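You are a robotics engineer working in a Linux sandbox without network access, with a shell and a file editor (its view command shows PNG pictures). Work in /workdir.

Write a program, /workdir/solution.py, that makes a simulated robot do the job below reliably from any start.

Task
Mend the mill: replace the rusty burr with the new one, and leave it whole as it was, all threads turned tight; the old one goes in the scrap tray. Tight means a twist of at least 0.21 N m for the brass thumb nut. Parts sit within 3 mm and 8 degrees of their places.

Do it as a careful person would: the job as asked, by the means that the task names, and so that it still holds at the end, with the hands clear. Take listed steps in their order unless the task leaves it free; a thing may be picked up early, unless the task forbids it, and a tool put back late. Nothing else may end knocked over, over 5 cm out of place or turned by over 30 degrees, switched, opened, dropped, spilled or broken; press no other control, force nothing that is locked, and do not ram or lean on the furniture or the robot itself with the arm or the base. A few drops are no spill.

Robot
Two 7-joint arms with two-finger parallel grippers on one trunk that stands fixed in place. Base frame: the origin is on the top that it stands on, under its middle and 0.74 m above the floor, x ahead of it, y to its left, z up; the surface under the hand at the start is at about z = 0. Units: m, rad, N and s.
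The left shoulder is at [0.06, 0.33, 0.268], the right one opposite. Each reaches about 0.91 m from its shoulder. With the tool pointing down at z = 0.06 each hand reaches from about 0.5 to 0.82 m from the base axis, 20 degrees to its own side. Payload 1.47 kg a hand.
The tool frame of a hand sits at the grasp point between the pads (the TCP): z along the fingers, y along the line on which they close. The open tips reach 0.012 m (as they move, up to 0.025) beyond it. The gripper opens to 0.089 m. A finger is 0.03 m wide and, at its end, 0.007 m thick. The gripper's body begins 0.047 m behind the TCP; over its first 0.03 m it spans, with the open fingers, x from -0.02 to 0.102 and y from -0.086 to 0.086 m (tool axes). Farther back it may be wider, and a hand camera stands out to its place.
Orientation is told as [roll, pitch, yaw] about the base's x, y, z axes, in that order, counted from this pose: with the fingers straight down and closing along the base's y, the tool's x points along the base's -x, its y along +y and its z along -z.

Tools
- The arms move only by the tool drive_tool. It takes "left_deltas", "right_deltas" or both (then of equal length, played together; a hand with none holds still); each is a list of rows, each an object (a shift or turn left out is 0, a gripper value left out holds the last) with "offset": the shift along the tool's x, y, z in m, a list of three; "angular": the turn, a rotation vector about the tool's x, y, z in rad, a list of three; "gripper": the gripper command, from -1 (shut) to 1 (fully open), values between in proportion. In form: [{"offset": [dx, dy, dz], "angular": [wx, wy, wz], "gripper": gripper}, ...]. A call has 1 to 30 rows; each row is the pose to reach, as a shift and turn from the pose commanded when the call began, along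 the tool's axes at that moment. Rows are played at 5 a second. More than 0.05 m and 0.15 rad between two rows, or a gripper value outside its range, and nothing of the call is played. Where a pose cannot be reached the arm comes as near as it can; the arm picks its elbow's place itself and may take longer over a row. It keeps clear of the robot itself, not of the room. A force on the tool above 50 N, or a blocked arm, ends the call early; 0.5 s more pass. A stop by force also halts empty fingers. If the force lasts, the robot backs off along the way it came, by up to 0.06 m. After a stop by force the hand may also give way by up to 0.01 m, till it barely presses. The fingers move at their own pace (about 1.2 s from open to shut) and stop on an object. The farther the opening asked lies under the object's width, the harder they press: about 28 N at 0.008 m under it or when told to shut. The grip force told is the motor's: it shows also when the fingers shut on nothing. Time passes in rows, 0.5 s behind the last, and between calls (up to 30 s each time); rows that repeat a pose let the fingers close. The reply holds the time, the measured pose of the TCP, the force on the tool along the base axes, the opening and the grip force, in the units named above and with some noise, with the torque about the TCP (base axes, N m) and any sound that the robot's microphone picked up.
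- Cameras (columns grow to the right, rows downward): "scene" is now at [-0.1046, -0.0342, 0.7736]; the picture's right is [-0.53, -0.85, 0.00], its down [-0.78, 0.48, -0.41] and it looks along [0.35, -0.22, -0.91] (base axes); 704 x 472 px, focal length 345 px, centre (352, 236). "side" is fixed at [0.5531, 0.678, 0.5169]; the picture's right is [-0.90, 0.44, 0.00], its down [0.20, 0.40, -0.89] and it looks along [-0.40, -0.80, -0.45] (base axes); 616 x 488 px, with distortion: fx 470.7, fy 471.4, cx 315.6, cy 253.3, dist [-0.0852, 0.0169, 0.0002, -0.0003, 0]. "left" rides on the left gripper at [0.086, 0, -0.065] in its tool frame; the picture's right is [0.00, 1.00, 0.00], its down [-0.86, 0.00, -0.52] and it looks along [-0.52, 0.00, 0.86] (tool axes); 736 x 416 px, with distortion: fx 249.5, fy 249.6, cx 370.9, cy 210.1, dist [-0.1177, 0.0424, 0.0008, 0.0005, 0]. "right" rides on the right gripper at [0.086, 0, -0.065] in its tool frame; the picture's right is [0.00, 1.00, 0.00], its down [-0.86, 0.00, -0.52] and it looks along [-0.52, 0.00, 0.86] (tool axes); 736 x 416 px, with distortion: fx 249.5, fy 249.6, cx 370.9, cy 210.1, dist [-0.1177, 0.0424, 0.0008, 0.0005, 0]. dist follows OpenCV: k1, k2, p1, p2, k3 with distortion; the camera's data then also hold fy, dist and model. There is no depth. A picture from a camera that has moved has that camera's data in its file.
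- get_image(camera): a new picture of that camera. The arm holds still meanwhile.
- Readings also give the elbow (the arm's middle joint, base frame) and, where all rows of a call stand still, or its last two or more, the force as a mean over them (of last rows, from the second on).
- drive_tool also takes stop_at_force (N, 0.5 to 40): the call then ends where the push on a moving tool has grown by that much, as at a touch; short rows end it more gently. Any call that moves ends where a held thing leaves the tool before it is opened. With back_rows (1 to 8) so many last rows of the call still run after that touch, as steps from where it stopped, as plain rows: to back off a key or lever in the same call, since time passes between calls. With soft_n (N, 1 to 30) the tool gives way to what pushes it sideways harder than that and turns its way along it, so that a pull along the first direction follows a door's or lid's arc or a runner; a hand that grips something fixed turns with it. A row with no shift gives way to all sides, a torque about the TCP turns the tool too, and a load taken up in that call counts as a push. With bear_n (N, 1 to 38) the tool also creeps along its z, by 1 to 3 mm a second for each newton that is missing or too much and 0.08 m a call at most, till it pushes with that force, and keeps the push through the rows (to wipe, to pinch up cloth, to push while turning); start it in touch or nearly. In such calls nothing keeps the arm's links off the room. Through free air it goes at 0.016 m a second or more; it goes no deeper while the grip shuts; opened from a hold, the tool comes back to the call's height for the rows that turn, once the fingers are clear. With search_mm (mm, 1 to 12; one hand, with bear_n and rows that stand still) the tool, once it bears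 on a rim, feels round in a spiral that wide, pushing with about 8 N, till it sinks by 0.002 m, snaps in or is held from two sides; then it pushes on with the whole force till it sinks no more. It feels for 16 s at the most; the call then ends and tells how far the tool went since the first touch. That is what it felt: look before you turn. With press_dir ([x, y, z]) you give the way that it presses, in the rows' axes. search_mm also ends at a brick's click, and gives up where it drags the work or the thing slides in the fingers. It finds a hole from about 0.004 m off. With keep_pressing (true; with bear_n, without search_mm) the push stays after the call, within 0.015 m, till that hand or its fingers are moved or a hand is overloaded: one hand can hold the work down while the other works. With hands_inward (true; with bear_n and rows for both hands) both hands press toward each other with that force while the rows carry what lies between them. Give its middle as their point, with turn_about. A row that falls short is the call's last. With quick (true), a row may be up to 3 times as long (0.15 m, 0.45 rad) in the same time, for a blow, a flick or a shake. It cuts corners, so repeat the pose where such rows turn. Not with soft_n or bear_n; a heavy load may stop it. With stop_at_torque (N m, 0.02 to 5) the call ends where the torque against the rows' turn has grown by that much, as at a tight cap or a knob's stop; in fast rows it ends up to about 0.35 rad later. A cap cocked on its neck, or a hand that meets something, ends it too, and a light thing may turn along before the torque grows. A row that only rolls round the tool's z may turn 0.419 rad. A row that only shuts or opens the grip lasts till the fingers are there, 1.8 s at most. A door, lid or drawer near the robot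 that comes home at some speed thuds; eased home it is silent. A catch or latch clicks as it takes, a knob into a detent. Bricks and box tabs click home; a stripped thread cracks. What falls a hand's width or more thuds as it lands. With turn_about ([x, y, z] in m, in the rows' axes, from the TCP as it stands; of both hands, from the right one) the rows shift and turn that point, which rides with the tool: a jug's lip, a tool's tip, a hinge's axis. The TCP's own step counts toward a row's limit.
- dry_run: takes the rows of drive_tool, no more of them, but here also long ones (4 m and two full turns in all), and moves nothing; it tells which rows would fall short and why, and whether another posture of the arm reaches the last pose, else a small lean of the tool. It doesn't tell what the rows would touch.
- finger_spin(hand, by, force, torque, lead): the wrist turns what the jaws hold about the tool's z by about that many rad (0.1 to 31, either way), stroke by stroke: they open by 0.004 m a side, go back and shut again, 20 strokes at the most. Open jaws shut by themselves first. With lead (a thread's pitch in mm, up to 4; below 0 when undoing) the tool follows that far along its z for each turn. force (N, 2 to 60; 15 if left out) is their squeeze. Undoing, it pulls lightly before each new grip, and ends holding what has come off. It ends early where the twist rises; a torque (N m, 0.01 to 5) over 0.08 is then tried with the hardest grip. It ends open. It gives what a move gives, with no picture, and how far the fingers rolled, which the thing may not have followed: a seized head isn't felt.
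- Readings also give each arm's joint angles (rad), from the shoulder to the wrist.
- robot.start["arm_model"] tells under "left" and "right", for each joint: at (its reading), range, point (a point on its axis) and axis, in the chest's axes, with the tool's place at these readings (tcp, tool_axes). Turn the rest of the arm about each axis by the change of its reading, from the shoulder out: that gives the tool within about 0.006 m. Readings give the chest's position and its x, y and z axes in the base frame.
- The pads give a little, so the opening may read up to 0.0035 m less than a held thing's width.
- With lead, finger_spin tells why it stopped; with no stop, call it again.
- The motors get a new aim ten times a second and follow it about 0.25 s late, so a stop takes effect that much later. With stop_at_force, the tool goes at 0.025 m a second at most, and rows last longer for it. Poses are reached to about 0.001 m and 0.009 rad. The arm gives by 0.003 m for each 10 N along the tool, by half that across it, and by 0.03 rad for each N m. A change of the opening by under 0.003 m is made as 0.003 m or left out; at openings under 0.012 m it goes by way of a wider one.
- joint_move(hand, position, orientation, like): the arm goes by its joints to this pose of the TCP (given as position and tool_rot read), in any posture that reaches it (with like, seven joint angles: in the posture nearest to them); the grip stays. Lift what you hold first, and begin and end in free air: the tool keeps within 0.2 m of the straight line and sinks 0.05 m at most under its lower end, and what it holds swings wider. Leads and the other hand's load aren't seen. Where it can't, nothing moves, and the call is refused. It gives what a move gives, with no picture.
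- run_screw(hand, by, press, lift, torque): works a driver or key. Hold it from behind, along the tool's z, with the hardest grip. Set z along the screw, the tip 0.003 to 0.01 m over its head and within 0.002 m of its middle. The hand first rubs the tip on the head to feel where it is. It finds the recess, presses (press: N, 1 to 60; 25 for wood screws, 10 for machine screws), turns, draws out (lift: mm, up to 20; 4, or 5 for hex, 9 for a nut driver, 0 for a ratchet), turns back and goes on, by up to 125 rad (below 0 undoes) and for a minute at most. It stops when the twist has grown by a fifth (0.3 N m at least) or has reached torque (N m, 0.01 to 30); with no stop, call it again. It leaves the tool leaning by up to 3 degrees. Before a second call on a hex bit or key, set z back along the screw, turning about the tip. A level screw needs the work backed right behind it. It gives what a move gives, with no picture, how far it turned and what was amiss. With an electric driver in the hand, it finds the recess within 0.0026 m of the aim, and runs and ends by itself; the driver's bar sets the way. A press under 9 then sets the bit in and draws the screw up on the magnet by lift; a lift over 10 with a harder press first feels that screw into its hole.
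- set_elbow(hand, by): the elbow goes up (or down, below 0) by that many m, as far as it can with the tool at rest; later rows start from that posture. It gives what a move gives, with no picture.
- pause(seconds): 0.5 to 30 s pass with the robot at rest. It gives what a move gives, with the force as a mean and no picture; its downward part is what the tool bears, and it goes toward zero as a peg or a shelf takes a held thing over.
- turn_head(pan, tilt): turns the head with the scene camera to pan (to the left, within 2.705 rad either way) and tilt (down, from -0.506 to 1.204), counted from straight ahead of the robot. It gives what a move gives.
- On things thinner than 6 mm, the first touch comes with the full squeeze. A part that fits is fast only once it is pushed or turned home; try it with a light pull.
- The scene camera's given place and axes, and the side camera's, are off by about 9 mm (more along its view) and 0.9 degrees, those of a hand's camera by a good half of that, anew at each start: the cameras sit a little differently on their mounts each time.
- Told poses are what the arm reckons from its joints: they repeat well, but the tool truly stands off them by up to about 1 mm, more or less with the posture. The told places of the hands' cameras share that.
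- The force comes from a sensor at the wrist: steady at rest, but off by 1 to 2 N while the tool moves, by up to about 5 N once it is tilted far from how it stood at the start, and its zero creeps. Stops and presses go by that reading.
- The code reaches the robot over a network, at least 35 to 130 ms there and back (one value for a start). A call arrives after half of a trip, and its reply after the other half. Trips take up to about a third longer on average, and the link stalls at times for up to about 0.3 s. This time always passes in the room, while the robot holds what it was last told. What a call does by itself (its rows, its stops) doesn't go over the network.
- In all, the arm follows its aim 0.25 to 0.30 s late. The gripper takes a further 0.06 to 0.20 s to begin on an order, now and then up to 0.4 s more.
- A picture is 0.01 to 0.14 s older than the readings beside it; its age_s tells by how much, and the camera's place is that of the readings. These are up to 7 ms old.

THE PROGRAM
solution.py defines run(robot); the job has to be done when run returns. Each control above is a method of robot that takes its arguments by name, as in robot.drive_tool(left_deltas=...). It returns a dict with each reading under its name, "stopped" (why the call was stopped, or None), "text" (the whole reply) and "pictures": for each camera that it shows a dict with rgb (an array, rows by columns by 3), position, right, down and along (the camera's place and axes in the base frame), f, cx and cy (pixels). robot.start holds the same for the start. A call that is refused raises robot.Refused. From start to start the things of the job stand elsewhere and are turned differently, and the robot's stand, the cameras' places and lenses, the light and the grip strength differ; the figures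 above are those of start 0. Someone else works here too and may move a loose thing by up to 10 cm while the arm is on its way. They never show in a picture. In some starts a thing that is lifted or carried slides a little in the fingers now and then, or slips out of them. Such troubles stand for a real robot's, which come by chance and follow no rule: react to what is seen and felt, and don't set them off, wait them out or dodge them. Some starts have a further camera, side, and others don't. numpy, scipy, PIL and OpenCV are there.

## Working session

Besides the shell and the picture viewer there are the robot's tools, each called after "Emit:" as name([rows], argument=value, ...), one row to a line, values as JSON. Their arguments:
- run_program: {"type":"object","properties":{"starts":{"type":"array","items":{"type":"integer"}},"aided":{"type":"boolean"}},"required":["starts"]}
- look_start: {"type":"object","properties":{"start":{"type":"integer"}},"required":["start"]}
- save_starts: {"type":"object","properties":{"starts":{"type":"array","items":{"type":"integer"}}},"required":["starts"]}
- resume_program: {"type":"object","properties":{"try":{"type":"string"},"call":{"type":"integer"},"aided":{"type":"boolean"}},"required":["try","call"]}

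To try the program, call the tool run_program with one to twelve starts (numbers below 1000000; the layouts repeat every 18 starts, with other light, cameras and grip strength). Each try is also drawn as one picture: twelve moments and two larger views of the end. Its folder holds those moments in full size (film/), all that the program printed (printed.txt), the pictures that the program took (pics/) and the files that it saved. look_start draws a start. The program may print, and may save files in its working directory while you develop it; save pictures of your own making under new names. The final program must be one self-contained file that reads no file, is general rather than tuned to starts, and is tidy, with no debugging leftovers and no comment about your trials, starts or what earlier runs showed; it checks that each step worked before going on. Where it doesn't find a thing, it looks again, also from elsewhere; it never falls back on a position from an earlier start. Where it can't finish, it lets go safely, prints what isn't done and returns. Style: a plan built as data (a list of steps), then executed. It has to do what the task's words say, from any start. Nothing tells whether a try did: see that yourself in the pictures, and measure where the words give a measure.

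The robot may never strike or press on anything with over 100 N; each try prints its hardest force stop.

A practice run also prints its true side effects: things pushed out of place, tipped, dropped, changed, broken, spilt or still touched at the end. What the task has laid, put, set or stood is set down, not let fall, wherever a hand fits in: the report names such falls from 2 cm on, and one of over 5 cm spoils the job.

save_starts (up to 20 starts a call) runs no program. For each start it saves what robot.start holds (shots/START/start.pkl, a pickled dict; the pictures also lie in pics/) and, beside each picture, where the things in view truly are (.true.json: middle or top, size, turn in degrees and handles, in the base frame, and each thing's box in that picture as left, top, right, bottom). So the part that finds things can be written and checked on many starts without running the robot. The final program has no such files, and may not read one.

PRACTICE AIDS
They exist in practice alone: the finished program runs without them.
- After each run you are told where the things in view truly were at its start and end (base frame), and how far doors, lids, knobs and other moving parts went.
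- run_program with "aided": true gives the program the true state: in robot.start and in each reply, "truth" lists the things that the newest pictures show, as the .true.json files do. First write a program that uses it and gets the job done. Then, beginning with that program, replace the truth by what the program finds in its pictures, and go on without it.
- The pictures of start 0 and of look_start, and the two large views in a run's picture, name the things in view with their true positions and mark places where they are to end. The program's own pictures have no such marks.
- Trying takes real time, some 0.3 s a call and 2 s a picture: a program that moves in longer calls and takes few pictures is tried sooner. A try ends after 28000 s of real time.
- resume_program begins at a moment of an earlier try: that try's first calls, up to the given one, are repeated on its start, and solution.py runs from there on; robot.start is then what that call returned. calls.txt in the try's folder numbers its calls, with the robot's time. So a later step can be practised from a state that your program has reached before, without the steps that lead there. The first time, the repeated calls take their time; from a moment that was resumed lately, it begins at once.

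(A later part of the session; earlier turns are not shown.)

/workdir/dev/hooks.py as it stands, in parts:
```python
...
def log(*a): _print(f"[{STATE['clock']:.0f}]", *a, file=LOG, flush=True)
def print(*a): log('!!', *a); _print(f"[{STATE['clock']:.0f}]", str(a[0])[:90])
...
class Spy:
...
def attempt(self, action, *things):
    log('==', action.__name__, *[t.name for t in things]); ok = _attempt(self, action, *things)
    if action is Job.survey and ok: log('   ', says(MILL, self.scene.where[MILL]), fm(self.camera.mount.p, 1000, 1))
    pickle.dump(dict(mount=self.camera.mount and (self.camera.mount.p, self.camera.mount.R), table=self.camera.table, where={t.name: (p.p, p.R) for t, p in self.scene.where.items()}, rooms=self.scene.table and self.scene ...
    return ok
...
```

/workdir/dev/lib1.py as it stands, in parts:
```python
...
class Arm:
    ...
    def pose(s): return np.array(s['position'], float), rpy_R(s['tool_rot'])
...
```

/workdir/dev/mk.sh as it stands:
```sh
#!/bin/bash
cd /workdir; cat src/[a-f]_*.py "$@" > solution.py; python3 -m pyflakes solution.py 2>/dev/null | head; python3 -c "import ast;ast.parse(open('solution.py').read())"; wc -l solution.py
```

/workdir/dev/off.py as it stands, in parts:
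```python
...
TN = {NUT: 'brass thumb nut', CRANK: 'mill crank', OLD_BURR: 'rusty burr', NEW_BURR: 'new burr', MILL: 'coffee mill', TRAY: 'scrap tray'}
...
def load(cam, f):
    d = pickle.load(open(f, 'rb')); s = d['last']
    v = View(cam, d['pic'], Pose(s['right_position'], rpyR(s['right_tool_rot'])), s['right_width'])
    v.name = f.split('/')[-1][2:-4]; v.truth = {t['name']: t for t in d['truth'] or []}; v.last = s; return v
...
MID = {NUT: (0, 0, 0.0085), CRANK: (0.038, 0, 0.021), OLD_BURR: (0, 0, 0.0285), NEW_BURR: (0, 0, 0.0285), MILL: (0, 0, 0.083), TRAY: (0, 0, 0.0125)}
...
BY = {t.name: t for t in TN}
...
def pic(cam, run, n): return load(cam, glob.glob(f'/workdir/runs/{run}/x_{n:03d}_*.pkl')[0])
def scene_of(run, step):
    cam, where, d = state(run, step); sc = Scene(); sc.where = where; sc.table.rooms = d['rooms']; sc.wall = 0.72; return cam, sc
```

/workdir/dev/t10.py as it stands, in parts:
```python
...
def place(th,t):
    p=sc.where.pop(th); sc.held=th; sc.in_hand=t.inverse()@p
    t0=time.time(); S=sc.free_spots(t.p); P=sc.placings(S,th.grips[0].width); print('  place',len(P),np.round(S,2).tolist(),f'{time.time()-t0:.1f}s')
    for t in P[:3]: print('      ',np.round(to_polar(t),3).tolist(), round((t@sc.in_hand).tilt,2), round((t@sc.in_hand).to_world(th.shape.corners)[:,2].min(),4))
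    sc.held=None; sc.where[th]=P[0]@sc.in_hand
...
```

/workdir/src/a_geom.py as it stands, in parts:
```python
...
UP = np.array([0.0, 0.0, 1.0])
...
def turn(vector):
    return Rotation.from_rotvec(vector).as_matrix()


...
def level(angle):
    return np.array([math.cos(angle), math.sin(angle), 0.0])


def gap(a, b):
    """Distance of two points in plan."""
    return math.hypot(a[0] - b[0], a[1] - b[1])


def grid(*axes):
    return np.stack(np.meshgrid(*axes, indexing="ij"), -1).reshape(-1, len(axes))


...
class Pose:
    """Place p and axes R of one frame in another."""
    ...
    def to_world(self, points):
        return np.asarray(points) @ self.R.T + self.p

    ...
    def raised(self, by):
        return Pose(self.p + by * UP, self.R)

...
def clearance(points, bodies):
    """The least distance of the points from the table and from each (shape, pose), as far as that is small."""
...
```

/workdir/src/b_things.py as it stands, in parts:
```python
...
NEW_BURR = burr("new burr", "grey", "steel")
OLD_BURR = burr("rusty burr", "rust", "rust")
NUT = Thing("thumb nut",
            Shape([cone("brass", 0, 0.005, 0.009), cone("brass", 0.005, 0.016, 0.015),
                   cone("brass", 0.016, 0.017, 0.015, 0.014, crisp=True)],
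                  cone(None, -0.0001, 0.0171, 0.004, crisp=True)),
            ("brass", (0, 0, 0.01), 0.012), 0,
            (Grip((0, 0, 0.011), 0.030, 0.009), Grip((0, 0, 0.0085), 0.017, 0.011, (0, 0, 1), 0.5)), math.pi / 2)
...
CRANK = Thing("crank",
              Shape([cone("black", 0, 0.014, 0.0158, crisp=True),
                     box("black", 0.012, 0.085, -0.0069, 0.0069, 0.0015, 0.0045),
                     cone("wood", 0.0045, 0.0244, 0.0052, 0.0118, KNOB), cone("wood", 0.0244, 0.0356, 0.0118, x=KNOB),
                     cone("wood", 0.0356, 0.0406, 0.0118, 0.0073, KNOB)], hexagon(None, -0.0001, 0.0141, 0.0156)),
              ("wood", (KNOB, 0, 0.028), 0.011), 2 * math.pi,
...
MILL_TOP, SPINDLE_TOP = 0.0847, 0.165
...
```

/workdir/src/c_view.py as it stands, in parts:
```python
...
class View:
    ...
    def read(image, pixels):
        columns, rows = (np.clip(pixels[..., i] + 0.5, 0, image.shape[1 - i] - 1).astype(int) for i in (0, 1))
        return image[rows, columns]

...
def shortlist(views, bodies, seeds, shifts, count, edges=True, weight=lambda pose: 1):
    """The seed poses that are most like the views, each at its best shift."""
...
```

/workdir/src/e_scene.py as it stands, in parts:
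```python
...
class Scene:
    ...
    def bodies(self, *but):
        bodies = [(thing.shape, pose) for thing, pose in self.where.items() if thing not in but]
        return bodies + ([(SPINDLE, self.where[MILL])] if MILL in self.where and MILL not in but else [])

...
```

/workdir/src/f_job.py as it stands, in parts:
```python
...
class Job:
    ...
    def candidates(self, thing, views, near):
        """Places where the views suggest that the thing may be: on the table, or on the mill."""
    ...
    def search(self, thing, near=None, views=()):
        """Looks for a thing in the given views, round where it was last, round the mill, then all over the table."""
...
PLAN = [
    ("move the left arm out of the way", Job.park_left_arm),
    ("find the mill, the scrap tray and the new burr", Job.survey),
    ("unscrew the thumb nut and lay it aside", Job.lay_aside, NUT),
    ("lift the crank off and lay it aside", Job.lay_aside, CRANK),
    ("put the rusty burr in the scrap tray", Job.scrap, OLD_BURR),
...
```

```bash
cd /workdir; grep -n "" runs/031_start243/log.txt | sed -n 120,230p | cut -c1-170; ls runs/031_start243; cat dev/t32.py; cat dev/off.py
```

```text
120:[226]   #106 set_jaws/1 p(191.8,27.2,144.2) tw1.36 ln(-0.09,0.02) F(-0.2,-0.1,-0.1) Tz0.0 w40.8 q3=0.1 
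121:[231]   #107 go/19 p(215.9,-237.2,270.4) tw-0.03 ln(-0.00,-0.00) F(-0.3,-0.2,0.0) Tz0.0 w40.8 q3=0.0 
122:[231]   #108 pic 15 confirm
123:[231]     track mill (218,-237,0) y-61 t0 err(-0.7,-1.3,0.0,-0.7,0.0) credit 0.65 0.2s
124:[231]     track rusty burr (218,-236,93) y-68 t0 err(-1.3,-1.3,-2.0,-7.0,0.0) credit 0.30 0.1s
125:[235]   #109 touch/16 p(216.1,-237.3,190.2) tw-0.03 ln(0.00,-0.00) F(-0.1,-0.1,0.0) Tz0.01 w40.8 q3=0.0 
126:[235]   #110 pic 16 confirm
127:[235]     track mill (218,-236,0) y-61 t0 err(-0.8,-0.4,0.0,-0.7,0.0) credit 0.64 0.2s
128:[235]     track rusty burr (218,-236,94) y-51 t0 err(-1.3,-1.1,-1.0,10.1,0.0) credit 0.26 0.1s
129:[238]   #111 touch/8 p(216.3,-237.0,150.2) tw-0.03 ln(0.00,-0.00) F(-0.1,-0.1,0.2) Tz0.01 w40.8 q3=0.0 
130:[239]   #112 set_jaws/1 p(216.3,-237.0,150.2) tw-0.03 ln(0.00,-0.01) F(0.1,0.2,0.1) Tz0.01 w24.0 q3=0.0 
131:[243]   #113 touch/17 p(215.3,-237.4,231.3) tw-0.03 ln(0.00,-0.00) F(0.0,-0.2,-1.7) Tz0.0 w24.0 q3=0.0 
132:[246]   #114 go/11 p(326.7,-446.5,120.5) tw0.01 ln(0.00,0.00) F(-0.3,0.0,-1.8) Tz0.0 w24.0 q3=-0.4 
133:[246]   #115 pic 17 confirm
134:[246]     track scrap tray (329,-441,0) y84 t0 err(-0.6,0.7,-0.5,-0.4,0.0) credit 0.55 0.2s
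135:[246]   #116 pic 18 set_down
136:[246]     track rusty burr (328,-447,64) y-119 t1 err(-0.1,0.1,-0.1,-6.3,1.4) credit 0.37 0.2s
137:[246]     track rusty burr (329,-447,64) y-123 t0 err(-0.4,0.3,-0.8,-9.6,0.4) credit 0.33 0.1s
138:[248]   #118 go/3 p(327.2,-441.1,85.7) tw-0.00 ln(0.00,-0.01) F(-0.2,0.3,-1.9) Tz0.01 w24.0 q3=-0.4 
139:[251]   #119 touch/14 p(327.3,-439.9,59.8) tw-0.01 ln(0.00,-0.01) F(0.2,-0.2,-1.9) Tz0.0 w24.0 q3=-0.4 S 11: the force on the tool changed by as much as was asked;
140:[252]   #120 set_jaws/1 p(327.4,-440.0,59.9) tw-0.01 ln(0.00,-0.01) F(-0.1,-0.2,0.1) Tz0.0 w41.5 q3=-0.4 
141:[254]   #121 release/6 p(326.4,-439.9,180.0) tw-0.01 ln(0.00,-0.01) F(-0.1,-0.3,0.2) Tz0.0 w41.5 q3=-0.3 
142:[254]   #122 pic 19 confirm
143:[254]     track rusty burr (330,-441,4) y-115 t0 err(-0.4,-0.3,-0.5,-2.7,0.0) credit 0.43 0.2s
144:[254] == seat_burr new burr
145:[255]   #124 set_jaws/1 p(326.4,-440.0,179.5) tw-0.01 ln(0.00,-0.01) F(0.0,-0.2,-0.2) Tz0.0 w41.5 q3=-0.3 
146:[257]   #125 go/8 p(202.0,-458.3,172.2) tw-0.04 ln(0.01,0.29) F(-0.2,-0.2,0.0) Tz0.0 w41.5 q3=-0.4 
147:[257]   #126 pic 20 confirm
148:[257]     track new burr (182,-437,0) y5 t0 err(-1.9,-0.9,-0.5,3.8,0.0) credit 0.60 0.2s
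149:[262]   #127 touch/17 p(185.3,-440.7,95.5) tw-0.05 ln(0.01,0.29) F(0.0,-0.3,0.0) Tz0.0 w41.5 q3=-0.5 
150:[262]   #128 pic 21 confirm
151:[262]     track new burr (183,-437,0) y3 t0 err(-0.9,-0.7,-0.5,2.2,0.0) credit 0.57 0.2s
152:[264]   #129 touch/9 p(186.7,-440.6,55.5) tw-0.05 ln(0.01,0.29) F(-0.2,-0.1,0.1) Tz0.0 w41.5 q3=-0.5 
153:[266]   #130 set_jaws/1 p(186.1,-441.3,55.4) tw-0.05 ln(0.01,0.30) F(-0.2,0.2,0.0) Tz0.0 w22.8 q3=-0.5 
154:[268]   #131 touch/6 p(187.0,-441.4,85.5) tw-0.05 ln(0.01,0.30) F(0.0,-0.3,-1.6) Tz0.0 w22.8 q3=-0.5 
155:[268]   #132 pic 22 set_down
156:[268]     track new burr (183,-437,30) y2 t1 err(-0.5,-0.5,-0.3,-0.1,1.5) credit 0.50 0.2s
157:[268]     track new burr (183,-438,30) y2 t0 err(-0.3,-0.5,-0.5,-0.5,0.5) credit 0.48 0.1s
158:[270]   #134 go/15 p(220.9,-537.7,121.3) tw-0.03 ln(0.01,0.30) F(0.0,-0.2,0.1) Tz0.01 w0.0 q3=-0.6 S 5: the held thing left the tool; the commanded pose is now
159:[270] !! setback: the part slipped in the fingers
160:[271]   #135 set_jaws/1 p(220.9,-537.8,121.3) tw-0.03 ln(0.01,0.30) F(-0.2,-0.1,0.0) Tz0.0 w0.0 q3=-0.6 
161:[272]   #136 set_jaws/1 p(220.9,-537.7,121.3) tw-0.03 ln(0.01,0.30) F(0.0,-0.2,0.1) Tz0.01 w49.7 q3=-0.6 
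162:[275]   #138 views_from/10 p(221.2,-538.3,220.0) tw-0.80 ln(-0.00,0.00) F(-0.2,-0.2,0.0) Tz0.0 w49.7 q3=-0.3 
163:[275]   #139 pic 23 views_from
164:[277]   #141 views_from/7 p(221.3,-537.8,219.9) tw0.00 ln(-0.00,0.00) F(0.0,-0.1,0.2) Tz0.0 w49.7 q3=-0.5 
165:[277]   #142 pic 24 views_from
166:[279]   #144 views_from/7 p(220.7,-537.7,219.9) tw0.80 ln(0.00,0.00) F(-0.1,0.0,-0.1) Tz0.0 w49.7 q3=-0.6 
167:[279]   #145 pic 25 views_from
168:[279]     recognise new burr (251,-467,55) y119 t162 err(-5.3,-25.0,13.9,-17.7,60.5) credit 0.24 4.0s
169:[279]     recognise new burr (273,-331,22) y-157 t105 err(-18.0,116.7,0.5,5.5,4.0) credit 0.20 2.7s
170:[279]     recognise new burr (121,-362,19) y-17 t60 err(-154.3,62.0,18.7,26.2,-40.5) credit 0.25 3.8s
171:[294]   #147 views_from/4 p(185.5,-546.1,125.7) tw0.81 ln(-0.00,0.01) F(-0.2,-0.3,0.2) Tz0.01 w49.7 q3=-0.8 
172:[294]   #148 pic 26 views_from
173:[296]   #150 views_from/7 p(185.4,-546.0,125.6) tw0.00 ln(-0.00,0.00) F(0.0,-0.2,0.2) Tz0.01 w49.7 q3=-0.6 
174:[296]   #151 pic 27 views_from
175:[298]   #153 views_from/7 p(185.8,-546.0,126.0) tw-0.80 ln(-0.00,0.00) F(-0.1,0.0,0.2) Tz0.0 w49.7 q3=-0.5 
176:[298]   #154 pic 28 views_from
177:[298]     recognise new burr (135,-379,38) y125 t125 err(-151.8,64.7,8.0,-12.1,24.2) credit 0.24 4.2s
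178:[304]   #156 views_from/4 p(261.9,-477.2,125.1) tw-0.80 ln(0.00,0.00) F(-0.3,-0.1,0.1) Tz0.01 w49.7 q3=-0.3 
179:[304]   #157 pic 29 views_from
180:[306]   #159 views_from/7 p(261.6,-477.0,126.1) tw0.00 ln(0.00,0.00) F(-0.5,-0.1,0.0) Tz0.0 w49.7 q3=-0.5 
181:[306]   #160 pic 30 views_from
182:[308]   #162 views_from/7 p(261.9,-477.5,125.6) tw0.80 ln(0.00,0.00) F(-0.3,-0.3,0.1) Tz0.0 w49.7 q3=-0.7 
183:[308]   #163 pic 31 views_from
184:[308]     recognise new burr (252,-479,26) y-26 t113 err(-7.2,-7.5,1.3,17.4,12.0) credit 0.21 3.7s
185:[315]   #165 views_from/10 p(274.2,-202.4,299.7) tw0.80 ln(-0.00,0.00) F(-0.3,-0.6,-0.1) Tz0.01 w49.7 q3=-0.1 
186:[315]   #166 pic 32 views_from
187:[317]   #168 views_from/7 p(275.0,-202.8,299.5) tw0.00 ln(0.00,0.00) F(-0.2,-0.2,0.3) Tz0.0 w49.7 q3=0.0 
188:[317]   #169 pic 33 views_from
189:[319]   #171 views_from/7 p(274.8,-202.3,299.9) tw-0.80 ln(-0.00,0.00) F(0.0,-0.2,0.3) Tz0.0 w49.7 q3=0.2 
190:[319]   #172 pic 34 views_from
191:[319]     recognise new burr (257,-449,-5) y-2 t3 err(-7.2,-4.3,9.3,-18.9,-98.4) credit 0.22 3.6s
192:[319]     recognise new burr (256,-468,8) y-8 t24 err(-7.4,-10.3,19.7,-24.8,-76.6) credit 0.53 3.3s
193:[332]   #174 views_from/10 p(268.0,-467.6,135.8) tw-0.80 ln(0.00,0.00) F(0.4,-0.1,0.6) Tz0.01 w49.7 q3=-0.2 
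194:[332]   #175 pic 35 views_from
195:[334]   #177 views_from/7 p(268.3,-468.3,136.2) tw0.00 ln(0.00,0.00) F(0.0,-0.1,0.2) Tz0.0 w49.7 q3=-0.4 
196:[334]   #178 pic 36 views_from
197:[336]   #180 views_from/7 p(268.6,-467.6,135.6) tw0.80 ln(0.00,0.00) F(-0.3,-0.2,0.3) Tz0.0 w49.7 q3=-0.6 
198:[336]   #181 pic 37 views_from
199:[336]     recognise new burr (241,-465,22) y-37 t107 err(-8.0,3.2,-0.3,6.1,6.5) credit 0.18 2.7s
200:[340]   #183 views_from/2 p(255.6,-484.7,125.8) tw0.81 ln(0.00,0.00) F(-0.2,0.0,0.1) Tz0.0 w49.7 q3=-0.6 
201:[340]   #184 pic 38 views_from
202:[342]   #186 views_from/7 p(256.1,-484.8,125.6) tw-0.00 ln(0.00,0.00) F(-0.1,-0.2,0.2) Tz0.0 w49.7 q3=-0.4 
203:[342]   #187 pic 39 views_from
204:[344]   #189 views_from/7 p(256.3,-485.0,125.7) tw-0.80 ln(-0.00,-0.00) F(-0.3,-0.2,0.0) Tz0.0 w49.7 q3=-0.3 
205:[344]   #190 pic 40 views_from
206:[344]     recognise new burr (253,-473,18) y-22 t100 err(-1.3,-0.7,-0.7,21.4,-1.2) credit 0.37 3.4s
207:[350]   #192 set_jaws/1 p(256.4,-485.1,125.8) tw-0.80 ln(-0.00,-0.00) F(-0.3,-0.1,0.2) Tz0.0 w40.8 q3=-0.3 
208:[357]   #193 go/30 p(285.9,-380.3,140.1) tw1.44 ln(-0.60,0.08) F(0.0,0.0,0.3) Tz-0.05 w40.8 q3=-0.1 
209:[357]   #194 pic 41 confirm
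210:[357]     track new burr (255,-471,21) y-21 t100 err(0.3,1.1,2.1,21.9,-1.2) credit 0.58 0.1s
211:[361]   #195 touch/16 p(271.7,-421.3,74.6) tw1.64 ln(-0.60,-0.04) F(0.0,0.1,0.1) Tz-0.04 w40.8 q3=-0.2 
212:[361]   #196 pic 42 confirm
213:[361]     track new burr (256,-470,21) y-21 t100 err(0.9,2.3,2.1,22.4,-1.2) credit 0.46 0.2s
214:[364]   #197 touch/9 p(272.8,-420.2,33.8) tw1.64 ln(-0.60,-0.03) F(-0.2,-0.1,0.3) Tz-0.03 w40.8 q3=-0.2 
215:[369]   #198 set_jaws/1 p(272.4,-419.7,34.3) tw1.64 ln(-0.60,-0.03) F(-0.5,0.4,2.3) Tz-0.09 w25.2 q3=-0.2 
216:[371]   #199 touch/6 p(272.7,-419.5,63.9) tw1.64 ln(-0.60,-0.04) F(-0.2,0.1,0.2) Tz-0.02 w0.0 q3=-0.2 
217:[371] !! setback: the part slipped in the fingers
218:[372]   #200 set_jaws/1 p(272.6,-419.6,63.7) tw1.64 ln(-0.60,-0.04) F(0.0,-0.1,0.2) Tz-0.04 w0.0 q3=-0.2 
219:[374]   #201 set_jaws/1 p(272.6,-419.6,63.7) tw1.64 ln(-0.60,-0.04) F(-0.1,-0.1,0.2) Tz-0.04 w49.7 q3=-0.2 
220:[376]   #202 touch/10 p(272.6,-419.9,113.9) tw1.65 ln(-0.60,-0.04) F(-0.1,-0.1,0.3) Tz-0.05 w49.9 q3=-0.1 
221:[380]   #204 views_from/14 p(290.3,-427.0,220.1) tw0.80 ln(0.00,0.00) F(-0.4,-0.1,0.1) Tz-0.01 w49.9 q3=-0.4 
222:[380]   #205 pic 43 views_from
223:[382]   #207 views_from/7 p(289.5,-426.9,219.4) tw0.00 ln(-0.00,-0.00) F(-0.1,0.1,0.0) Tz0.0 w49.9 q3=-0.2 
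224:[382]   #208 pic 44 views_from
225:[384]   #210 views_from/7 p(289.7,-426.8,219.4) tw-0.80 ln(-0.00,0.00) F(-0.1,-0.1,-0.1) Tz-0.01 w49.9 q3=-0.0 
226:[384]   #211 pic 45 views_from
227:[384]     recognise new burr (221,-463,8) y27 t50 err(-5.2,0.8,12.0,20.8,-50.6) credit 0.08 3.6s
228:[384]     recognise new burr (207,-342,1) y18 t5 err(-32.3,105.7,15.7,11.8,-96.1) credit 0.12 3.7s
229:[384]     recognise new burr (267,-327,21) y-40 t110 err(37.2,145.9,-2.3,13.7,8.6) credit 0.08 3.7s
230:[399]   #213 views_from/5 p(309.2,-322.4,126.0) tw-0.80 ln(-0.00,0.00) F(-0.4,-0.3,0.1) Tz0.0 w49.7 q3=0.1 
calls.txt
film
film.png
log.txt
pics
printed.txt
solution.py
state_empty_hand.pkl
state_lay_aside.pkl
state_park_left_arm.pkl
state_scrap.pkl
state_seat_burr.pkl
state_survey.pkl
state_withdraw.pkl
x_001_views_from.pkl
x_002_views_from.pkl
x_003_views_from.pkl
x_004_survey.pkl
x_005_survey.pkl
x_006_survey.pkl
x_007_confirm.pkl
x_008_confirm.pkl
x_009_set_down.pkl
x_010_confirm.pkl
x_011_confirm.pkl
x_012_confirm.pkl
x_013_set_down.pkl
x_014_confirm.pkl
x_015_confirm.pkl
x_016_confirm.pkl
x_017_confirm.pkl
x_018_set_down.pkl
x_019_confirm.pkl
x_020_confirm.pkl
x_021_confirm.pkl
x_022_set_down.pkl
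x_023_views_from.pkl
x_024_views_from.pkl
x_025_views_from.pkl
x_026_views_from.pkl
x_027_views_from.pkl
x_028_views_from.pkl
x_029_views_from.pkl
x_030_views_from.pkl
x_031_views_from.pkl
x_032_views_from.pkl
x_033_views_from.pkl
x_034_views_from.pkl
x_035_views_from.pkl
x_036_views_from.pkl
x_037_views_from.pkl
x_038_views_from.pkl
x_039_views_from.pkl
x_040_views_from.pkl
x_041_confirm.pkl
x_042_confirm.pkl
x_043_views_from.pkl
x_044_views_from.pkl
x_045_views_from.pkl
x_046_views_from.pkl
x_047_views_from.pkl
x_048_views_from.pkl
x_049_views_from.pkl
x_050_views_from.pkl
x_051_views_from.pkl
x_052_views_from.pkl
x_053_views_from.pkl
x_054_views_from.pkl
x_055_views_from.pkl
x_056_views_from.pkl
x_057_views_from.pkl
x_058_views_from.pkl
x_059_views_from.pkl
x_060_views_from.pkl
x_061_confirm.pkl
x_062_confirm.pkl
x_063_views_from.pkl
x_064_views_from.pkl
x_065_views_from.pkl
x_066_views_from.pkl
x_067_views_from.pkl
x_068_views_from.pkl
x_069_views_from.pkl
x_070_views_from.pkl
x_071_views_from.pkl
x_072_views_from.pkl
x_073_views_from.pkl
x_074_views_from.pkl
x_075_views_from.pkl
x_076_views_from.pkl
x_077_views_from.pkl
x_078_confirm.pkl
x_079_views_from.pkl
x_080_views_from.pkl
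x_081_views_from.pkl
x_082_views_from.pkl
x_083_views_from.pkl
x_084_views_from.pkl
x_085_views_from.pkl
x_086_views_from.pkl
x_087_views_from.pkl
x_088_views_from.pkl
x_089_views_from.pkl
x_090_views_from.pkl
x_091_views_from.pkl
x_092_views_from.pkl
x_093_views_from.pkl
x_094_views_from.pkl
x_095_views_from.pkl
x_096_views_from.pkl
x_097_views_from.pkl
x_098_views_from.pkl
x_099_views_from.pkl
x_100_views_from.pkl
x_101_views_from.pkl
x_102_views_from.pkl
x_103_confirm.pkl
x_104_confirm.pkl
x_105_views_from.pkl
x_106_views_from.pkl
x_107_views_from.pkl
x_108_views_from.pkl
x_109_views_from.pkl
x_110_views_from.pkl
x_111_views_from.pkl
x_112_views_from.pkl
x_113_views_from.pkl
x_114_views_from.pkl
x_115_views_from.pkl
x_116_views_from.pkl
x_117_views_from.pkl
x_118_views_from.pkl
x_119_views_from.pkl
x_120_views_from.pkl
x_121_views_from.pkl
x_122_views_from.pkl
x_123_views_from.pkl
x_124_views_from.pkl
x_125_views_from.pkl
x_126_views_from.pkl
x_127_views_from.pkl
x_128_views_from.pkl
x_129_views_from.pkl
x_130_views_from.pkl
x_131_views_from.pkl
x_132_views_from.pkl
x_133_views_from.pkl
x_134_views_from.pkl
x_135_views_from.pkl
x_136_views_from.pkl
x_137_views_from.pkl
x_138_views_from.pkl
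x_139_views_from.pkl
x_140_confirm.pkl
x_141_confirm.pkl
x_142_views_from.pkl
x_143_views_from.pkl
x_144_views_from.pkl
x_145_views_from.pkl
x_146_views_from.pkl
x_147_views_from.pkl
x_148_views_from.pkl
x_149_views_from.pkl
x_150_views_from.pkl
x_151_views_from.pkl
x_152_views_from.pkl
x_153_views_from.pkl
x_154_views_from.pkl
x_155_views_from.pkl
x_156_views_from.pkl
x_157_views_from.pkl
x_158_views_from.pkl
x_159_views_from.pkl
x_160_views_from.pkl
x_161_views_from.pkl
x_162_views_from.pkl
x_163_confirm.pkl
x_164_confirm.pkl
x_165_views_from.pkl
x_166_views_from.pkl
x_167_views_from.pkl
x_168_views_from.pkl
x_169_views_from.pkl
x_170_views_from.pkl
x_171_confirm.pkl
x_172_confirm.pkl
x_173_views_from.pkl
x_174_views_from.pkl
x_175_views_from.pkl
x_176_views_from.pkl
x_177_views_from.pkl
x_178_views_from.pkl
x_179_views_from.pkl
x_180_views_from.pkl
x_181_views_from.pkl
x_182_views_from.pkl
x_183_views_from.pkl
x_184_views_from.pkl
x_185_views_from.pkl
x_186_views_from.pkl
x_187_views_from.pkl
x_188_views_from.pkl
x_189_views_from.pkl
x_190_views_from.pkl
x_191_confirm.pkl
x_192_confirm.pkl
x_193_views_from.pkl
x_194_views_from.pkl
x_195_views_from.pkl
x_196_views_from.pkl
x_197_views_from.pkl
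x_198_views_from.pkl
x_199_confirm.pkl
x_200_confirm.pkl
x_201_set_down.pkl
exec(open('/workdir/dev/off.py').read())
exec(open('/workdir/dev/t28.py').read().split('cam, sc')[0].split('\n',1)[1])
run='031_start243'; cam, sc = scene_of(run, 'scrap'); th=NEW_BURR; sc.where.pop(th); others=sc.bodies()
vs=[pic(cam,run,n) for n in (38,39,40)]
job=Job.__new__(Job); job.scene=sc
true_,cr=recognise(vs,th,np.array([0.26,-0.452,0.016]),others); print(true_.p*1000,true_.R[:,2],cr, true_.to_world(th.mark[1])*1000)
sc.where[th]=true_; show(sc,th,12); sc.where.pop(th)
ims=[]
for g in ((23,24,25),(26,27,28),(32,33,34),(38,39,40)):
    vs=[pic(cam,run,n) for n in g]; masks=[v.clear() for v in vs]
    P=job.candidates(th,vs,np.array([0.22,-0.537,0])); print(g,[p*1000 for p in P])
    print('  true:', judged_fit(vs,th,true_,ANYHOW,others)[1], 'colour', likeness(vs,masks,th.body(true_),np.zeros((1,3)),edges=False), 'both', likeness(vs,masks,th.body(true_),np.zeros((1,3))))
    for p in P[:1]:
        pose,cr=recognise(vs,th,p,others); print('  got', pose.p*1000, pose.R[:,2], cr, 'colour', likeness(vs,masks,th.body(pose),np.zeros((1,3)),edges=False), 'both', likeness(vs,masks,th.body(pose),np.zeros((1,3))))
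    for v in vs[:2]:
        ims.append(draw(v,th.body(pose),ctr=true_.to_world(th.mark[1]),half=50,sc=3))
        v2=pic(cam,run,int(v.name[:3])); v2.rgb=np.dstack([v.colours['steel'],v.colours['grey'],v.colours['grey']])*255; ims.append(draw(v2,th.body(true_),ctr=true_.to_world(th.mark[1]),half=50,sc=3))
sheet(ims,4)
import glob, pickle, os, time, sys
for f in sorted(glob.glob('/workdir/src/[a-f]_*.py')): exec(compile(open(f).read(), f, 'exec'))
np.set_printoptions(precision=1, suppress=True, linewidth=200)
TN = {NUT: 'brass thumb nut', CRANK: 'mill crank', OLD_BURR: 'rusty burr', NEW_BURR: 'new burr', MILL: 'coffee mill', TRAY: 'scrap tray'}
def rpyR(r): return Rotation.from_euler('xyz', r).as_matrix() @ FINGERS_DOWN
def load(cam, f):
    d = pickle.load(open(f, 'rb')); s = d['last']
    v = View(cam, d['pic'], Pose(s['right_position'], rpyR(s['right_tool_rot'])), s['right_width'])
    v.name = f.split('/')[-1][2:-4]; v.truth = {t['name']: t for t in d['truth'] or []}; v.last = s; return v
def files(run, *tags): return [f for t in tags for f in sorted(glob.glob(f'/workdir/runs/{run}/x_*{t}.pkl'))]
def true(v, th):
    t = v.truth.get(TN[th])
    if not t: return None
    R = turn(math.radians(t['yaw']) * UP); return Pose(np.array(t['centre']) - R @ MID[th], R)
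MID = {NUT: (0, 0, 0.0085), CRANK: (0.038, 0, 0.021), OLD_BURR: (0, 0, 0.0285), NEW_BURR: (0, 0, 0.0285), MILL: (0, 0, 0.083), TRAY: (0, 0, 0.0125)}
def err(ps, v, th):
    t = v.truth[TN[th]]
    return np.r_[(ps.to_world(MID[th]) - t['centre']) * 1000, math.degrees(wrap(ps.yaw - math.radians(t['yaw']), th.period)) if th.period else 0, math.degrees(ps.tilt) - t['tilt']]
def draw(v, bodies, ctr=None, half=75, sc=2.5, mask=True, txt=''):
    c = v.project(bodies[0][1].to_world(bodies[0][0].middle) if ctr is None else ctr); x0 = int(np.clip(c[0] - half, 0, 736 - 2 * half)); y0 = int(np.clip(c[1] - half, 0, 416 - 2 * half))
    im = 255 * (v.rgb / 255) ** 0.7
    if mask: im[..., 2] += 50 * (1 - v.clear())
    im = cv2.resize(im[y0:y0 + 2 * half, x0:x0 + 2 * half].clip(0, 255).astype(np.uint8), None, fx=sc, fy=sc, interpolation=cv2.INTER_CUBIC)
    for i, b in enumerate(bodies):
        for u in (v.outline(*b, bodies[:i] + bodies[i + 1:])[1] - (x0, y0) + 0.5) * sc - 0.5: cv2.circle(im, tuple(np.round(u * 8).astype(int).clip(-9999, 99999)), 7, (0, 255, 0), -1, cv2.LINE_AA, 3)
    cv2.putText(im, v.name + ' ' + txt, (4, 14), 0, 0.45, (255, 255, 0)); return im[:, :, ::-1]
def sheet(ims, cols, out='/workdir/v/m.png'):
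    ims = list(ims)
    while len(ims) % cols: ims.append(ims[0] * 0)
    cv2.imwrite(out, np.vstack([np.hstack(ims[i:i + cols]) for i in range(0, len(ims), cols)]))
STARTS = [0, 1, 2, 3, 5, 8, 9, 10, 12, 13, 15, 16]
def whole(m): return [(MILL.shape, m), (CRANK.shape, m.raised(0.14)), (NUT.shape, m.raised(0.154))]
def cams():
    out = {}
    for s, (p, R, t, mp, my) in pickle.load(open('/workdir/dev/cams.pkl', 'rb')).items():
        c = Camera(); c.mount = Pose(p, R); c.table = t; out[s] = c, standing(*mp, my)
    return out
BY = {t.name: t for t in TN}
def state(run, step='survey'):
    d = pickle.load(open(f'/workdir/runs/{run}/state_{step}.pkl', 'rb')); c = Camera(); c.mount = Pose(*d['mount']); c.table = d['table']
    return c, {BY[k]: Pose(*v) for k, v in d['where'].items()}, d
def pic(cam, run, n): return load(cam, glob.glob(f'/workdir/runs/{run}/x_{n:03d}_*.pkl')[0])
def scene_of(run, step):
    cam, where, d = state(run, step); sc = Scene(); sc.where = where; sc.table.rooms = d['rooms']; sc.wall = 0.72; return cam, sc
```

```bash
cd /workdir; cat dev/t30.py; tail -30 dev/t30.out | cut -c1-200; cat dev/t28.py | head -30; grep -c "recognise new burr" runs/*/log.txt | awk -F: '$2>1' | tr '\n' ' '
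```

```text
# recognise and track with absolute and with brightness-relative edge weights
exec(open('/workdir/dev/off.py').read())
import re, inspect, textwrap
from multiprocessing import Pool
src = open('/workdir/src/c_view.py').read(); src = textwrap.dedent(src[src.index('    def nearest_edges'):src.index('# ------------------------------------------------------------------ finding')])
OLD = View.nearest_edges
exec(src.replace('ramp(peak, 3, 15)', 'ramp(peak / np.sqrt(np.clip(profile.mean((1, 2)) / 150, 0.25, 1)), 3, 15)')); NEW = nearest_edges
J=[]
for f in sorted(glob.glob('/workdir/runs/0[123][0-9]_start*/log.txt')):
    run=f.split('/')[-2]
    if int(run[:3]) not in (18,19,26,29,30): continue
    L=open(f).read().split('\n'); pics=[]; step='survey'; k=0
    for l in L:
        if '== ' in l: step=l.split('== ')[1].split()[0]
        m=re.search(r'pic (\d+) (\w+)',l)
        if m: pics=pics+[int(m[1])] if m[2]=='views_from' else []
        m=re.search(r'recognise (.*?) \(.*credit ([\d.]+)',l)
        if m and step!='survey' and len(pics)>=3:
            if k<(4 if 'burr' in m[1] else 1): J.append((run,step,m[1],pics[-3:])); k+=1
            pics=[]
def go(a):
    run,step,name,g=a; th=BY[name]
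    cam,sc=scene_of(run,'survey'); vs=[pic(cam,run,n) for n in g]; T={}
    for v in vs: T.update(v.truth)
    for o in (NUT,CRANK,OLD_BURR,NEW_BURR):
        t=T.get(TN[o]); sc.where.pop(o)
        if t and o is not th and t['tilt']<10: R=turn(math.radians(t['yaw'])*UP); sc.where[o]=Pose(t['centre']-R@MID[o],R)
    t=T.get(TN[th]); job=Job.__new__(Job); job.scene=sc; out=[]
    for p in job.candidates(th,vs,vs[1].tool.p*(1,1,0))[:4]:
        row=[run,name,g[0]]
        for f in (OLD,NEW):
            View.nearest_edges=f; pose,cr=recognise(vs,th,p,sc.bodies(th))
            row+=[round(float(cr),2), round(float(np.linalg.norm(pose.to_world(MID[th])-t['centre'])*1000),1) if t else 999, round(math.degrees(pose.tilt)-t['tilt']) if t else 0]
        out.append(row+[round(pose.to_world(MID[th])[2]*1000)])
    return out
print(len(J),flush=True); R=[]
with Pool(2) as P:
    for r in P.imap(go,J,1): R+=r; pickle.dump(R,open('/workdir/dev/t30.pkl','wb'))
64
done
exec(open('/workdir/dev/off.py').read())
def show(sc, thing, n=14):
    t0=time.time(); gs = sc.grasps(thing); print(len(gs), time.time()-t0)
    for tool, grip in gs[:n]:
        c = to_polar(tool)
        print(thing.grips.index(grip), tool.p*1000, 'tw%.2f ln %.2f %.2f'%tuple(c[3:]), 'crowd %.2f'%sc.crowding(tool, grip.width+JAW_PLAY, sc.bodies(thing)), 'cost %.2f'%sc.grasp_cost(thing, grip, tool, 0, None), 'strain %.2f'%strain(tool), 'eased %.2f'%sc.eased(tool, grip, sc.bodies())[0])
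cam, sc = scene_of('026_start208', 'lay_aside'); print(sc.where.keys().__len__(), [t.name for t in sc.where])
sc.where.pop(CRANK, None)
vs=[pic(cam,'026_start208',n) for n in (42,43,44)]
seed = Pose((0.269,-0.117,0.140), turn(math.radians(-121)*UP) @ turn([math.radians(-99),0,0]))
seed2 = Pose((0.269,-0.117,0.140), turn(math.radians(-121)*UP) @ turn([math.radians(99),0,0]))
pose, cr = max((judged_fit(vs, CRANK, s, ANYHOW, sc.bodies()) for s in (seed, seed2)), key=lambda p: p[1]); print(pose.p*1000, pose.yaw, pose.tilt, cr)
sc.where[CRANK] = pose; show(sc, CRANK)
cam, sc = scene_of('026_start224', 'start_nut'); print([t.name for t in sc.where]); print(sc.where[NUT].p*1000, sc.where[NUT].R[:,2]); show(sc, NUT, 40)
runs/013_start0/log.txt:2 runs/013_start15/log.txt:15 runs/015_start27/log.txt:2 runs/015_start31/log.txt:4 runs/018_start200/log.txt:2 runs/018_start203/log.txt:2 runs/018_start205/log.txt:3 runs/018_start206/log.txt:10 runs/019_start214/log.txt:2 runs/019_start216/log.txt:12 runs/019_start217/log.txt:3 runs/019_start219/log.txt:2 runs/019_start222/log.txt:26 runs/026_start215/log.txt:2 runs/026_start225/log.txt:2 runs/026_start228/log.txt:4 runs/026_start229/log.txt:17 runs/026_start230/log.txt:2 runs/029_start232/log.txt:2 runs/029_start239/log.txt:2 runs/029_start240/log.txt:2 runs/029_start242/log.txt:2 runs/030_start246/log.txt:2 runs/030_start250/log.txt:2 runs/031_start235/log.txt:3 runs/031_start243/log.txt:83 
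```

```bash
cd /workdir; cat > dev/t33.py <<'EOF'
# set of view triples in which a burr lies low
exec(open('/workdir/dev/off.py').read())
import re
J=[]
for f in sorted(glob.glob('/workdir/runs/0[123][0-9]_start*/log.txt')):
    run=f.split('/')[-2]
    if not os.path.exists(f'/workdir/runs/{run}/state_survey.pkl'): continue
    L=open(f).read().split('\n'); pics=[]; step='survey'; k=0
    for l in L:
        if '== ' in l: step=l.split('== ')[1].split()[0]
        m=re.search(r'pic (\d+) (\w+)',l)
        if m: pics=pics+[int(m[1])] if m[2]=='views_from' else []
        m=re.search(r'recognise (.*?) \(.*credit ([\d.]+)',l)
        if m and step!='survey' and len(pics)>=3:
            if 'burr' in m[1] and k<(5 if '243' in run else 4):
                try: d=pickle.load(open(glob.glob(f'/workdir/runs/{run}/x_{pics[-2]:03d}_*.pkl')[0],'rb'))
                except Exception: pics=[]; continue
                t={t['name']:t for t in d['truth'] or []}.get(m[1])
                if t and t['centre'][2]<0.05: J.append((run,step,m[1],pics[-3:],round(t['tilt']),np.round(np.array(t['centre'])*1000).tolist(),float(m[2]))); k+=1
            pics=[]
for j in J: print(j)
pickle.dump(J,open('/workdir/dev/t33.pkl','wb'))
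EOF
export OMP_NUM_THREADS=1; python3 dev/t33.py
```

```text
('013_start0', 'seat_burr', 'new burr', [27, 28, 29], 0, [274.0, -233.0, 29.0], 0.68)
('013_start15', 'seat_burr', 'new burr', [29, 30, 31], 101, [487.0, 244.0, 14.0], 0.14)
('013_start15', 'seat_burr', 'new burr', [32, 33, 34], 101, [487.0, 244.0, 14.0], 0.11)
('013_start15', 'seat_burr', 'new burr', [35, 36, 37], 101, [487.0, 244.0, 14.0], 0.43)
('013_start15', 'seat_burr', 'new burr', [41, 42, 43], 101, [487.0, 244.0, 14.0], 0.43)
('015_start27', 'seat_burr', 'new burr', [23, 24, 25], 0, [190.0, -697.0, 29.0], 0.71)
('018_start203', 'seat_burr', 'new burr', [22, 23, 24], 0, [316.0, -432.0, 29.0], 0.69)
('018_start205', 'seat_burr', 'new burr', [24, 25, 26], 101, [373.0, -345.0, 14.0], 0.65)
('018_start205', 'seat_burr', 'new burr', [27, 28, 29], 101, [373.0, -345.0, 14.0], 0.59)
('018_start206', 'seat_burr', 'new burr', [41, 42, 43], 0, [394.0, -544.0, 29.0], 0.64)
('018_start210', 'scrap', 'rusty burr', [18, 19, 20], 101, [113.0, 114.0, 14.0], 0.05)
('018_start210', 'scrap', 'rusty burr', [21, 22, 23], 101, [113.0, 114.0, 14.0], 0.02)
('018_start210', 'scrap', 'rusty burr', [24, 25, 26], 101, [113.0, 114.0, 14.0], 0.27)
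('018_start210', 'scrap', 'rusty burr', [27, 28, 29], 101, [113.0, 114.0, 14.0], 0.33)
('019_start217', 'seat_burr', 'new burr', [22, 23, 24], 0, [376.0, 396.0, 29.0], 0.13)
('019_start221', 'scrap', 'rusty burr', [18, 19, 20], 101, [272.0, -324.0, 14.0], 0.71)
('019_start221', 'scrap', 'rusty burr', [21, 22, 23], 101, [272.0, -324.0, 14.0], 0.67)
('019_start222', 'scrap', 'rusty burr', [26, 27, 28], 0, [236.0, -444.0, 33.0], 0.46)
('019_start222', 'seat_burr', 'new burr', [31, 32, 33], 0, [429.0, -446.0, 29.0], 0.57)
('019_start222', 'seat_burr', 'new burr', [36, 37, 38], 0, [256.0, -472.0, 33.0], 0.2)
('019_start222', 'seat_burr', 'new burr', [39, 40, 41], 0, [256.0, -472.0, 33.0], 0.21)
('026_start215', 'seat_burr', 'new burr', [22, 23, 24], 0, [412.0, 54.0, 29.0], 0.65)
('026_start225', 'seat_burr', 'new burr', [26, 27, 28], 0, [349.0, -665.0, 29.0], 0.65)
('026_start228', 'seat_burr', 'new burr', [22, 23, 24], 180, [421.0, 30.0, 29.0], 0.48)
('026_start228', 'seat_burr', 'new burr', [25, 26, 27], 180, [421.0, 30.0, 29.0], 0.45)
('026_start228', 'seat_burr', 'new burr', [36, 37, 38], 0, [361.0, 34.0, 29.0], 0.63)
('026_start229', 'seat_burr', 'new burr', [23, 24, 25], 101, [163.0, -203.0, 14.0], 0.58)
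('026_start229', 'seat_burr', 'new burr', [26, 27, 28], 101, [163.0, -203.0, 14.0], 0.53)
('026_start229', 'seat_burr', 'new burr', [35, 36, 37], 0, [391.0, -620.0, 29.0], 0.58)
('026_start229', 'seat_burr', 'new burr', [40, 41, 42], 101, [363.0, -27.0, 14.0], 0.18)
('026_start230', 'seat_burr', 'new burr', [44, 45, 46], 0, [86.0, -193.0, 29.0], 0.71)
('029_start239', 'seat_burr', 'new burr', [22, 23, 24], 0, [232.0, -341.0, 29.0], 0.76)
('029_start240', 'seat_burr', 'new burr', [22, 23, 24], 0, [455.0, -341.0, 29.0], 0.62)
('029_start242', 'seat_burr', 'new burr', [22, 23, 24], 0, [316.0, -266.0, 29.0], 0.51)
('030_start246', 'seat_burr', 'new burr', [32, 33, 34], 0, [451.0, 98.0, 29.0], 0.53)
('031_start235', 'seat_burr', 'new burr', [22, 23, 24], 0, [350.0, -100.0, 29.0], 0.65)
('031_start235', 'seat_burr', 'new burr', [27, 28, 29], 0, [348.0, -102.0, 29.0], 0.64)
('031_start243', 'seat_burr', 'new burr', [23, 24, 25], 101, [264.0, -446.0, 14.0], 0.24)
('031_start243', 'seat_burr', 'new burr', [26, 27, 28], 101, [264.0, -446.0, 14.0], 0.24)
('031_start243', 'seat_burr', 'new burr', [29, 30, 31], 101, [264.0, -446.0, 14.0], 0.21)
('031_start243', 'seat_burr', 'new burr', [32, 33, 34], 101, [264.0, -446.0, 14.0], 0.22)
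('031_start243', 'seat_burr', 'new burr', [35, 36, 37], 101, [264.0, -446.0, 14.0], 0.18)
```

```bash
cd /workdir; cat > dev/t34.py <<'EOF'
exec(open('/workdir/dev/off.py').read())
from multiprocessing import Pool
J=pickle.load(open('/workdir/dev/t33.pkl','rb'))
J=[j for j in J if j[4]==101]
OLD=recognise
def recB(views, thing, place, others, hints=(), N=4, wide=7, st=0.004):
    if place[2] < MILL_TOP and thing.grips:
        seeds=[Pose(place - R @ thing.mark[1], R) for R in [turn(thing.lying*level(way)) for way in np.arange(0,2*math.pi,0.2)]]
        seeds=[seed.raised(-seed.to_world(thing.shape.corners)[:, 2].min()) for seed in seeds]
        steps=np.arange(-wide,wide+1)*st
        hints=list(hints)+shortlist(views, thing.body, seeds, grid(steps,steps,[0]), N, weight=lambda pose: 1/(1+(min(clearance(pose.to_world(thing.shape.corners), others),1)/0.012)**2))
    return OLD(views, thing, place, others, hints)
def go(a):
    run,step,name,g=a[:4]; th=BY[name]
    cam,sc=scene_of(run,'survey'); vs=[pic(cam,run,n) for n in g]; T={}
    for v in vs: T.update(v.truth)
    for o in (NUT,CRANK,OLD_BURR,NEW_BURR):
        t=T.get(TN[o]); sc.where.pop(o)
        if t and o is not th and t['tilt']<10: R=turn(math.radians(t['yaw'])*UP); sc.where[o]=Pose(t['centre']-R@MID[o],R)
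    t=T.get(TN[th]); job=Job.__new__(Job); job.scene=sc; out=[]
    for p in job.candidates(th,vs,vs[1].tool.p*(1,1,0))[:3]:
        row=[run,name[:3],g[0],'off%.0f'%(1000*gap(p,t['centre']))]
        for f in (OLD,recB):
            t0=time.process_time(); pose,cr=f(vs,th,p,sc.bodies(th))
            row+=['|',round(float(cr),2), round(float(np.linalg.norm(pose.to_world(MID[th])-t['centre'])*1000),1), round(math.degrees(pose.tilt)-t['tilt']), '%.1fs'%(time.process_time()-t0)]
        out.append(row)
    return out
with Pool(2) as P:
    for r in P.imap(go,J,1):
        for row in r: print(*row,flush=True)
EOF
export OMP_NUM_THREADS=1; time python3 dev/t34.py
```

```text
013_start15 new 29 off8 | 0.34 0.5 -1 5.5s | 0.34 0.5 -1 6.5s
013_start15 new 29 off28 | 0.34 0.6 -1 4.5s | 0.34 0.6 -1 5.8s
013_start15 new 29 off259 | 0.05 258.5 -95 3.1s | 0.05 258.5 -95 3.0s
013_start15 new 32 off11 | 0.36 0.6 0 4.6s | 0.36 0.6 0 5.3s
013_start15 new 32 off26 | 0.36 0.5 0 4.7s | 0.36 0.5 0 5.7s
013_start15 new 32 off234 | 0.03 263.5 4 3.7s | 0.03 263.5 4 5.2s
013_start15 new 35 off11 | 0.38 0.7 -1 5.0s | 0.38 0.7 -1 6.7s
013_start15 new 35 off28 | 0.38 0.7 -1 4.8s | 0.38 0.7 -1 5.6s
013_start15 new 35 off271 | 0.06 264.2 -9 4.1s | 0.06 264.2 -9 4.6s
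013_start15 new 41 off8 | 0.36 0.7 -1 4.4s | 0.36 0.7 -1 5.4s
013_start15 new 41 off28 | 0.37 0.8 -1 4.5s | 0.37 0.8 -1 5.4s
013_start15 new 41 off267 | 0.06 251.8 -7 3.6s | 0.06 251.8 -7 4.4s
018_start205 new 24 off19 | 0.65 2.0 -1 3.9s | 0.65 2.0 -1 4.8s
018_start205 new 24 off16 | 0.65 2.0 -1 3.1s | 0.65 2.0 -1 3.0s
018_start205 new 24 off216 | 0.02 239.1 -22 2.1s | 0.02 239.1 -22 2.5s
018_start205 new 27 off5 | 0.6 1.6 -1 4.8s | 0.6 1.6 -1 5.7s
018_start205 new 27 off228 | 0.24 256.9 28 3.4s | 0.24 256.9 28 4.1s
018_start205 new 27 off251 | 0.29 249.6 26 3.0s | 0.29 249.6 26 4.3s
018_start210 rus 18 off13 | 0.62 0.6 0 3.5s | 0.62 0.6 0 3.6s
018_start210 rus 18 off120 | 0.09 135.6 24 12.2s | 0.09 135.6 24 12.3s
018_start210 rus 18 off166 | 0.07 187.3 42 11.9s | 0.07 187.3 42 10.3s
018_start210 rus 21 off17 | 0.63 0.4 0 4.0s | 0.63 0.4 0 4.6s
018_start210 rus 21 off90 | 0.19 124.0 9 18.2s | 0.19 124.0 9 14.5s
018_start210 rus 21 off19 | 0.64 0.4 0 2.3s | 0.64 0.4 0 4.2s
018_start210 rus 24 off13 | 0.47 2.4 0 3.2s | 0.46 2.5 0 3.8s
018_start210 rus 24 off359 | 0.26 348.5 43 2.6s | 0.26 348.5 43 3.1s
018_start210 rus 24 off312 | 0.24 301.7 12 2.7s | 0.24 301.7 12 3.4s
018_start210 rus 27 off17 | 0.58 0.6 -2 4.2s | 0.58 0.6 -2 5.7s
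018_start210 rus 27 off19 | 0.57 0.6 -1 4.1s | 0.57 0.6 -1 5.8s
018_start210 rus 27 off64 | 0.11 113.4 13 20.0s | 0.11 113.4 13 16.5s
019_start221 rus 18 off17 | 0.71 0.8 2 3.7s | 0.72 0.8 2 4.7s
019_start221 rus 18 off120 | 0.1 129.1 66 13.8s | 0.1 129.1 66 12.4s
019_start221 rus 18 off18 | 0.71 0.8 2 3.7s | 0.71 0.8 2 4.8s
019_start221 rus 21 off17 | 0.68 0.6 0 4.5s | 0.68 0.6 0 5.5s
019_start221 rus 21 off110 | 0.05 132.9 64 17.5s | 0.05 132.9 64 14.3s
019_start221 rus 21 off18 | 0.67 0.6 0 4.0s | 0.67 0.6 0 4.8s
026_start229 new 23 off44 | 0.56 1.4 -1 3.5s | 0.56 1.4 -1 4.1s
026_start229 new 23 off7 | 0.56 1.4 -1 3.2s | 0.56 1.3 -1 4.2s
026_start229 new 23 off181 | 0.34 224.4 -13 13.1s | 0.34 224.4 -13 11.5s
026_start229 new 26 off33 | 0.39 6.9 -1 3.8s | 0.39 6.9 -1 4.7s
026_start229 new 26 off13 | 0.39 6.8 -1 3.9s | 0.39 6.8 -1 4.3s
026_start229 new 26 off170 | 0.09 210.1 4 4.0s | 0.09 210.1 4 4.9s
026_start229 new 40 off9 | 0.18 8.8 0 3.9s | 0.38 0.9 -1 4.5s
026_start229 new 40 off82 | 0.05 89.3 6 3.7s | 0.05 89.3 6 5.0s
026_start229 new 40 off68 | 0.01 88.1 -9 4.4s | 0.01 88.1 -9 4.5s
031_start243 new 23 off27 | 0.23 28.8 60 3.1s | 0.09 6.6 9 2.8s
031_start243 new 23 off120 | 0.2 118.0 4 2.1s | 0.2 118.0 4 2.5s
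031_start243 new 23 off178 | 0.25 167.4 -41 2.4s | 0.25 167.4 -41 3.7s
031_start243 new 26 off27 | 0.18 10.0 -16 2.7s | 0.18 10.0 -16 3.1s
031_start243 new 26 off170 | 0.22 164.7 57 2.3s | 0.22 164.7 57 4.0s
031_start243 new 26 off192 | 0.14 170.5 -7 4.1s | 0.19 182.4 -2 4.4s
031_start243 new 29 off24 | 0.22 10.5 12 4.4s | 0.29 9.1 5 5.8s
031_start243 new 29 off174 | 0.19 165.3 21 3.5s | 0.19 165.3 21 4.1s
031_start243 new 29 off229 | 0.3 208.5 28 3.0s | 0.3 208.5 28 3.9s
031_start243 new 32 off242 | 0.16 256.9 40 3.4s | 0.16 256.9 40 3.9s
031_start243 new 32 off271 | 0.06 252.5 57 3.6s | 0.06 252.5 57 4.1s
031_start243 new 32 off10 | 0.4 14.9 -98 3.1s | 0.4 14.9 -98 3.8s
031_start243 new 35 off24 | 0.25 30.6 -60 4.2s | 0.25 30.6 -60 5.2s
031_start243 new 35 off163 | 0.25 187.1 4 2.3s | 0.25 187.1 4 2.4s
031_start243 new 35 off245 | 0.28 229.9 5 2.0s | 0.28 229.9 5 3.4s
real	5m55.956s
user	11m18.701s
sys	0m4.093s
```

```bash
cd /workdir; cat > dev/e15.py <<'EOF'

# resume experiment: rebuilds the job from a saved state and goes on with the plan
import os
RESUME = {243: ('031_start243', 'scrap', 5, NEW_BURR, (0.221, -0.538, 0))}
def run(robot):
    robot = Spy(robot); folder, step, first, lost, near = RESUME[int(os.getcwd().split('start')[-1])]
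    d = pickle.load(open(f'/workdir/runs/{folder}/state_{step}.pkl', 'rb')); job = Job(robot); BY = {t.name: t for t in TN}
    job.camera.mount = Pose(*d['mount']); job.camera.table = d['table']; sc = job.scene
    sc.where = {BY[k]: Pose(*v) for k, v in d['where'].items()}; sc.table.rooms = d['rooms']; sc.wall = 0.72
    sc.table.seen[:] = 3; sc.table.votes[:] = 3 * (d['rooms'].ravel() > 0)
    sc.where.pop(lost); sc.lost[lost] = np.array(near)
    try:
        for _, action, *things in PLAN[first:]:
            if not job.attempt(action, *things): _print('FAILED', action.__name__); break
    except Exception: log(traceback.format_exc()); _print('EXC', traceback.format_exc()[-300:])
EOF
dev/mk.sh dev/hooks.py dev/e15.py; sed -n 132,138p runs/031_start243/calls.txt | cut -c1-160
```

```text
1668 solution.py
132 267.6 s get_image
133 268.4 s dry_run
134 269.9 s drive_tool
135 270.7 s drive_tool
136 272.4 s drive_tool
137 272.4 s dry_run
138 275.1 s drive_tool
```

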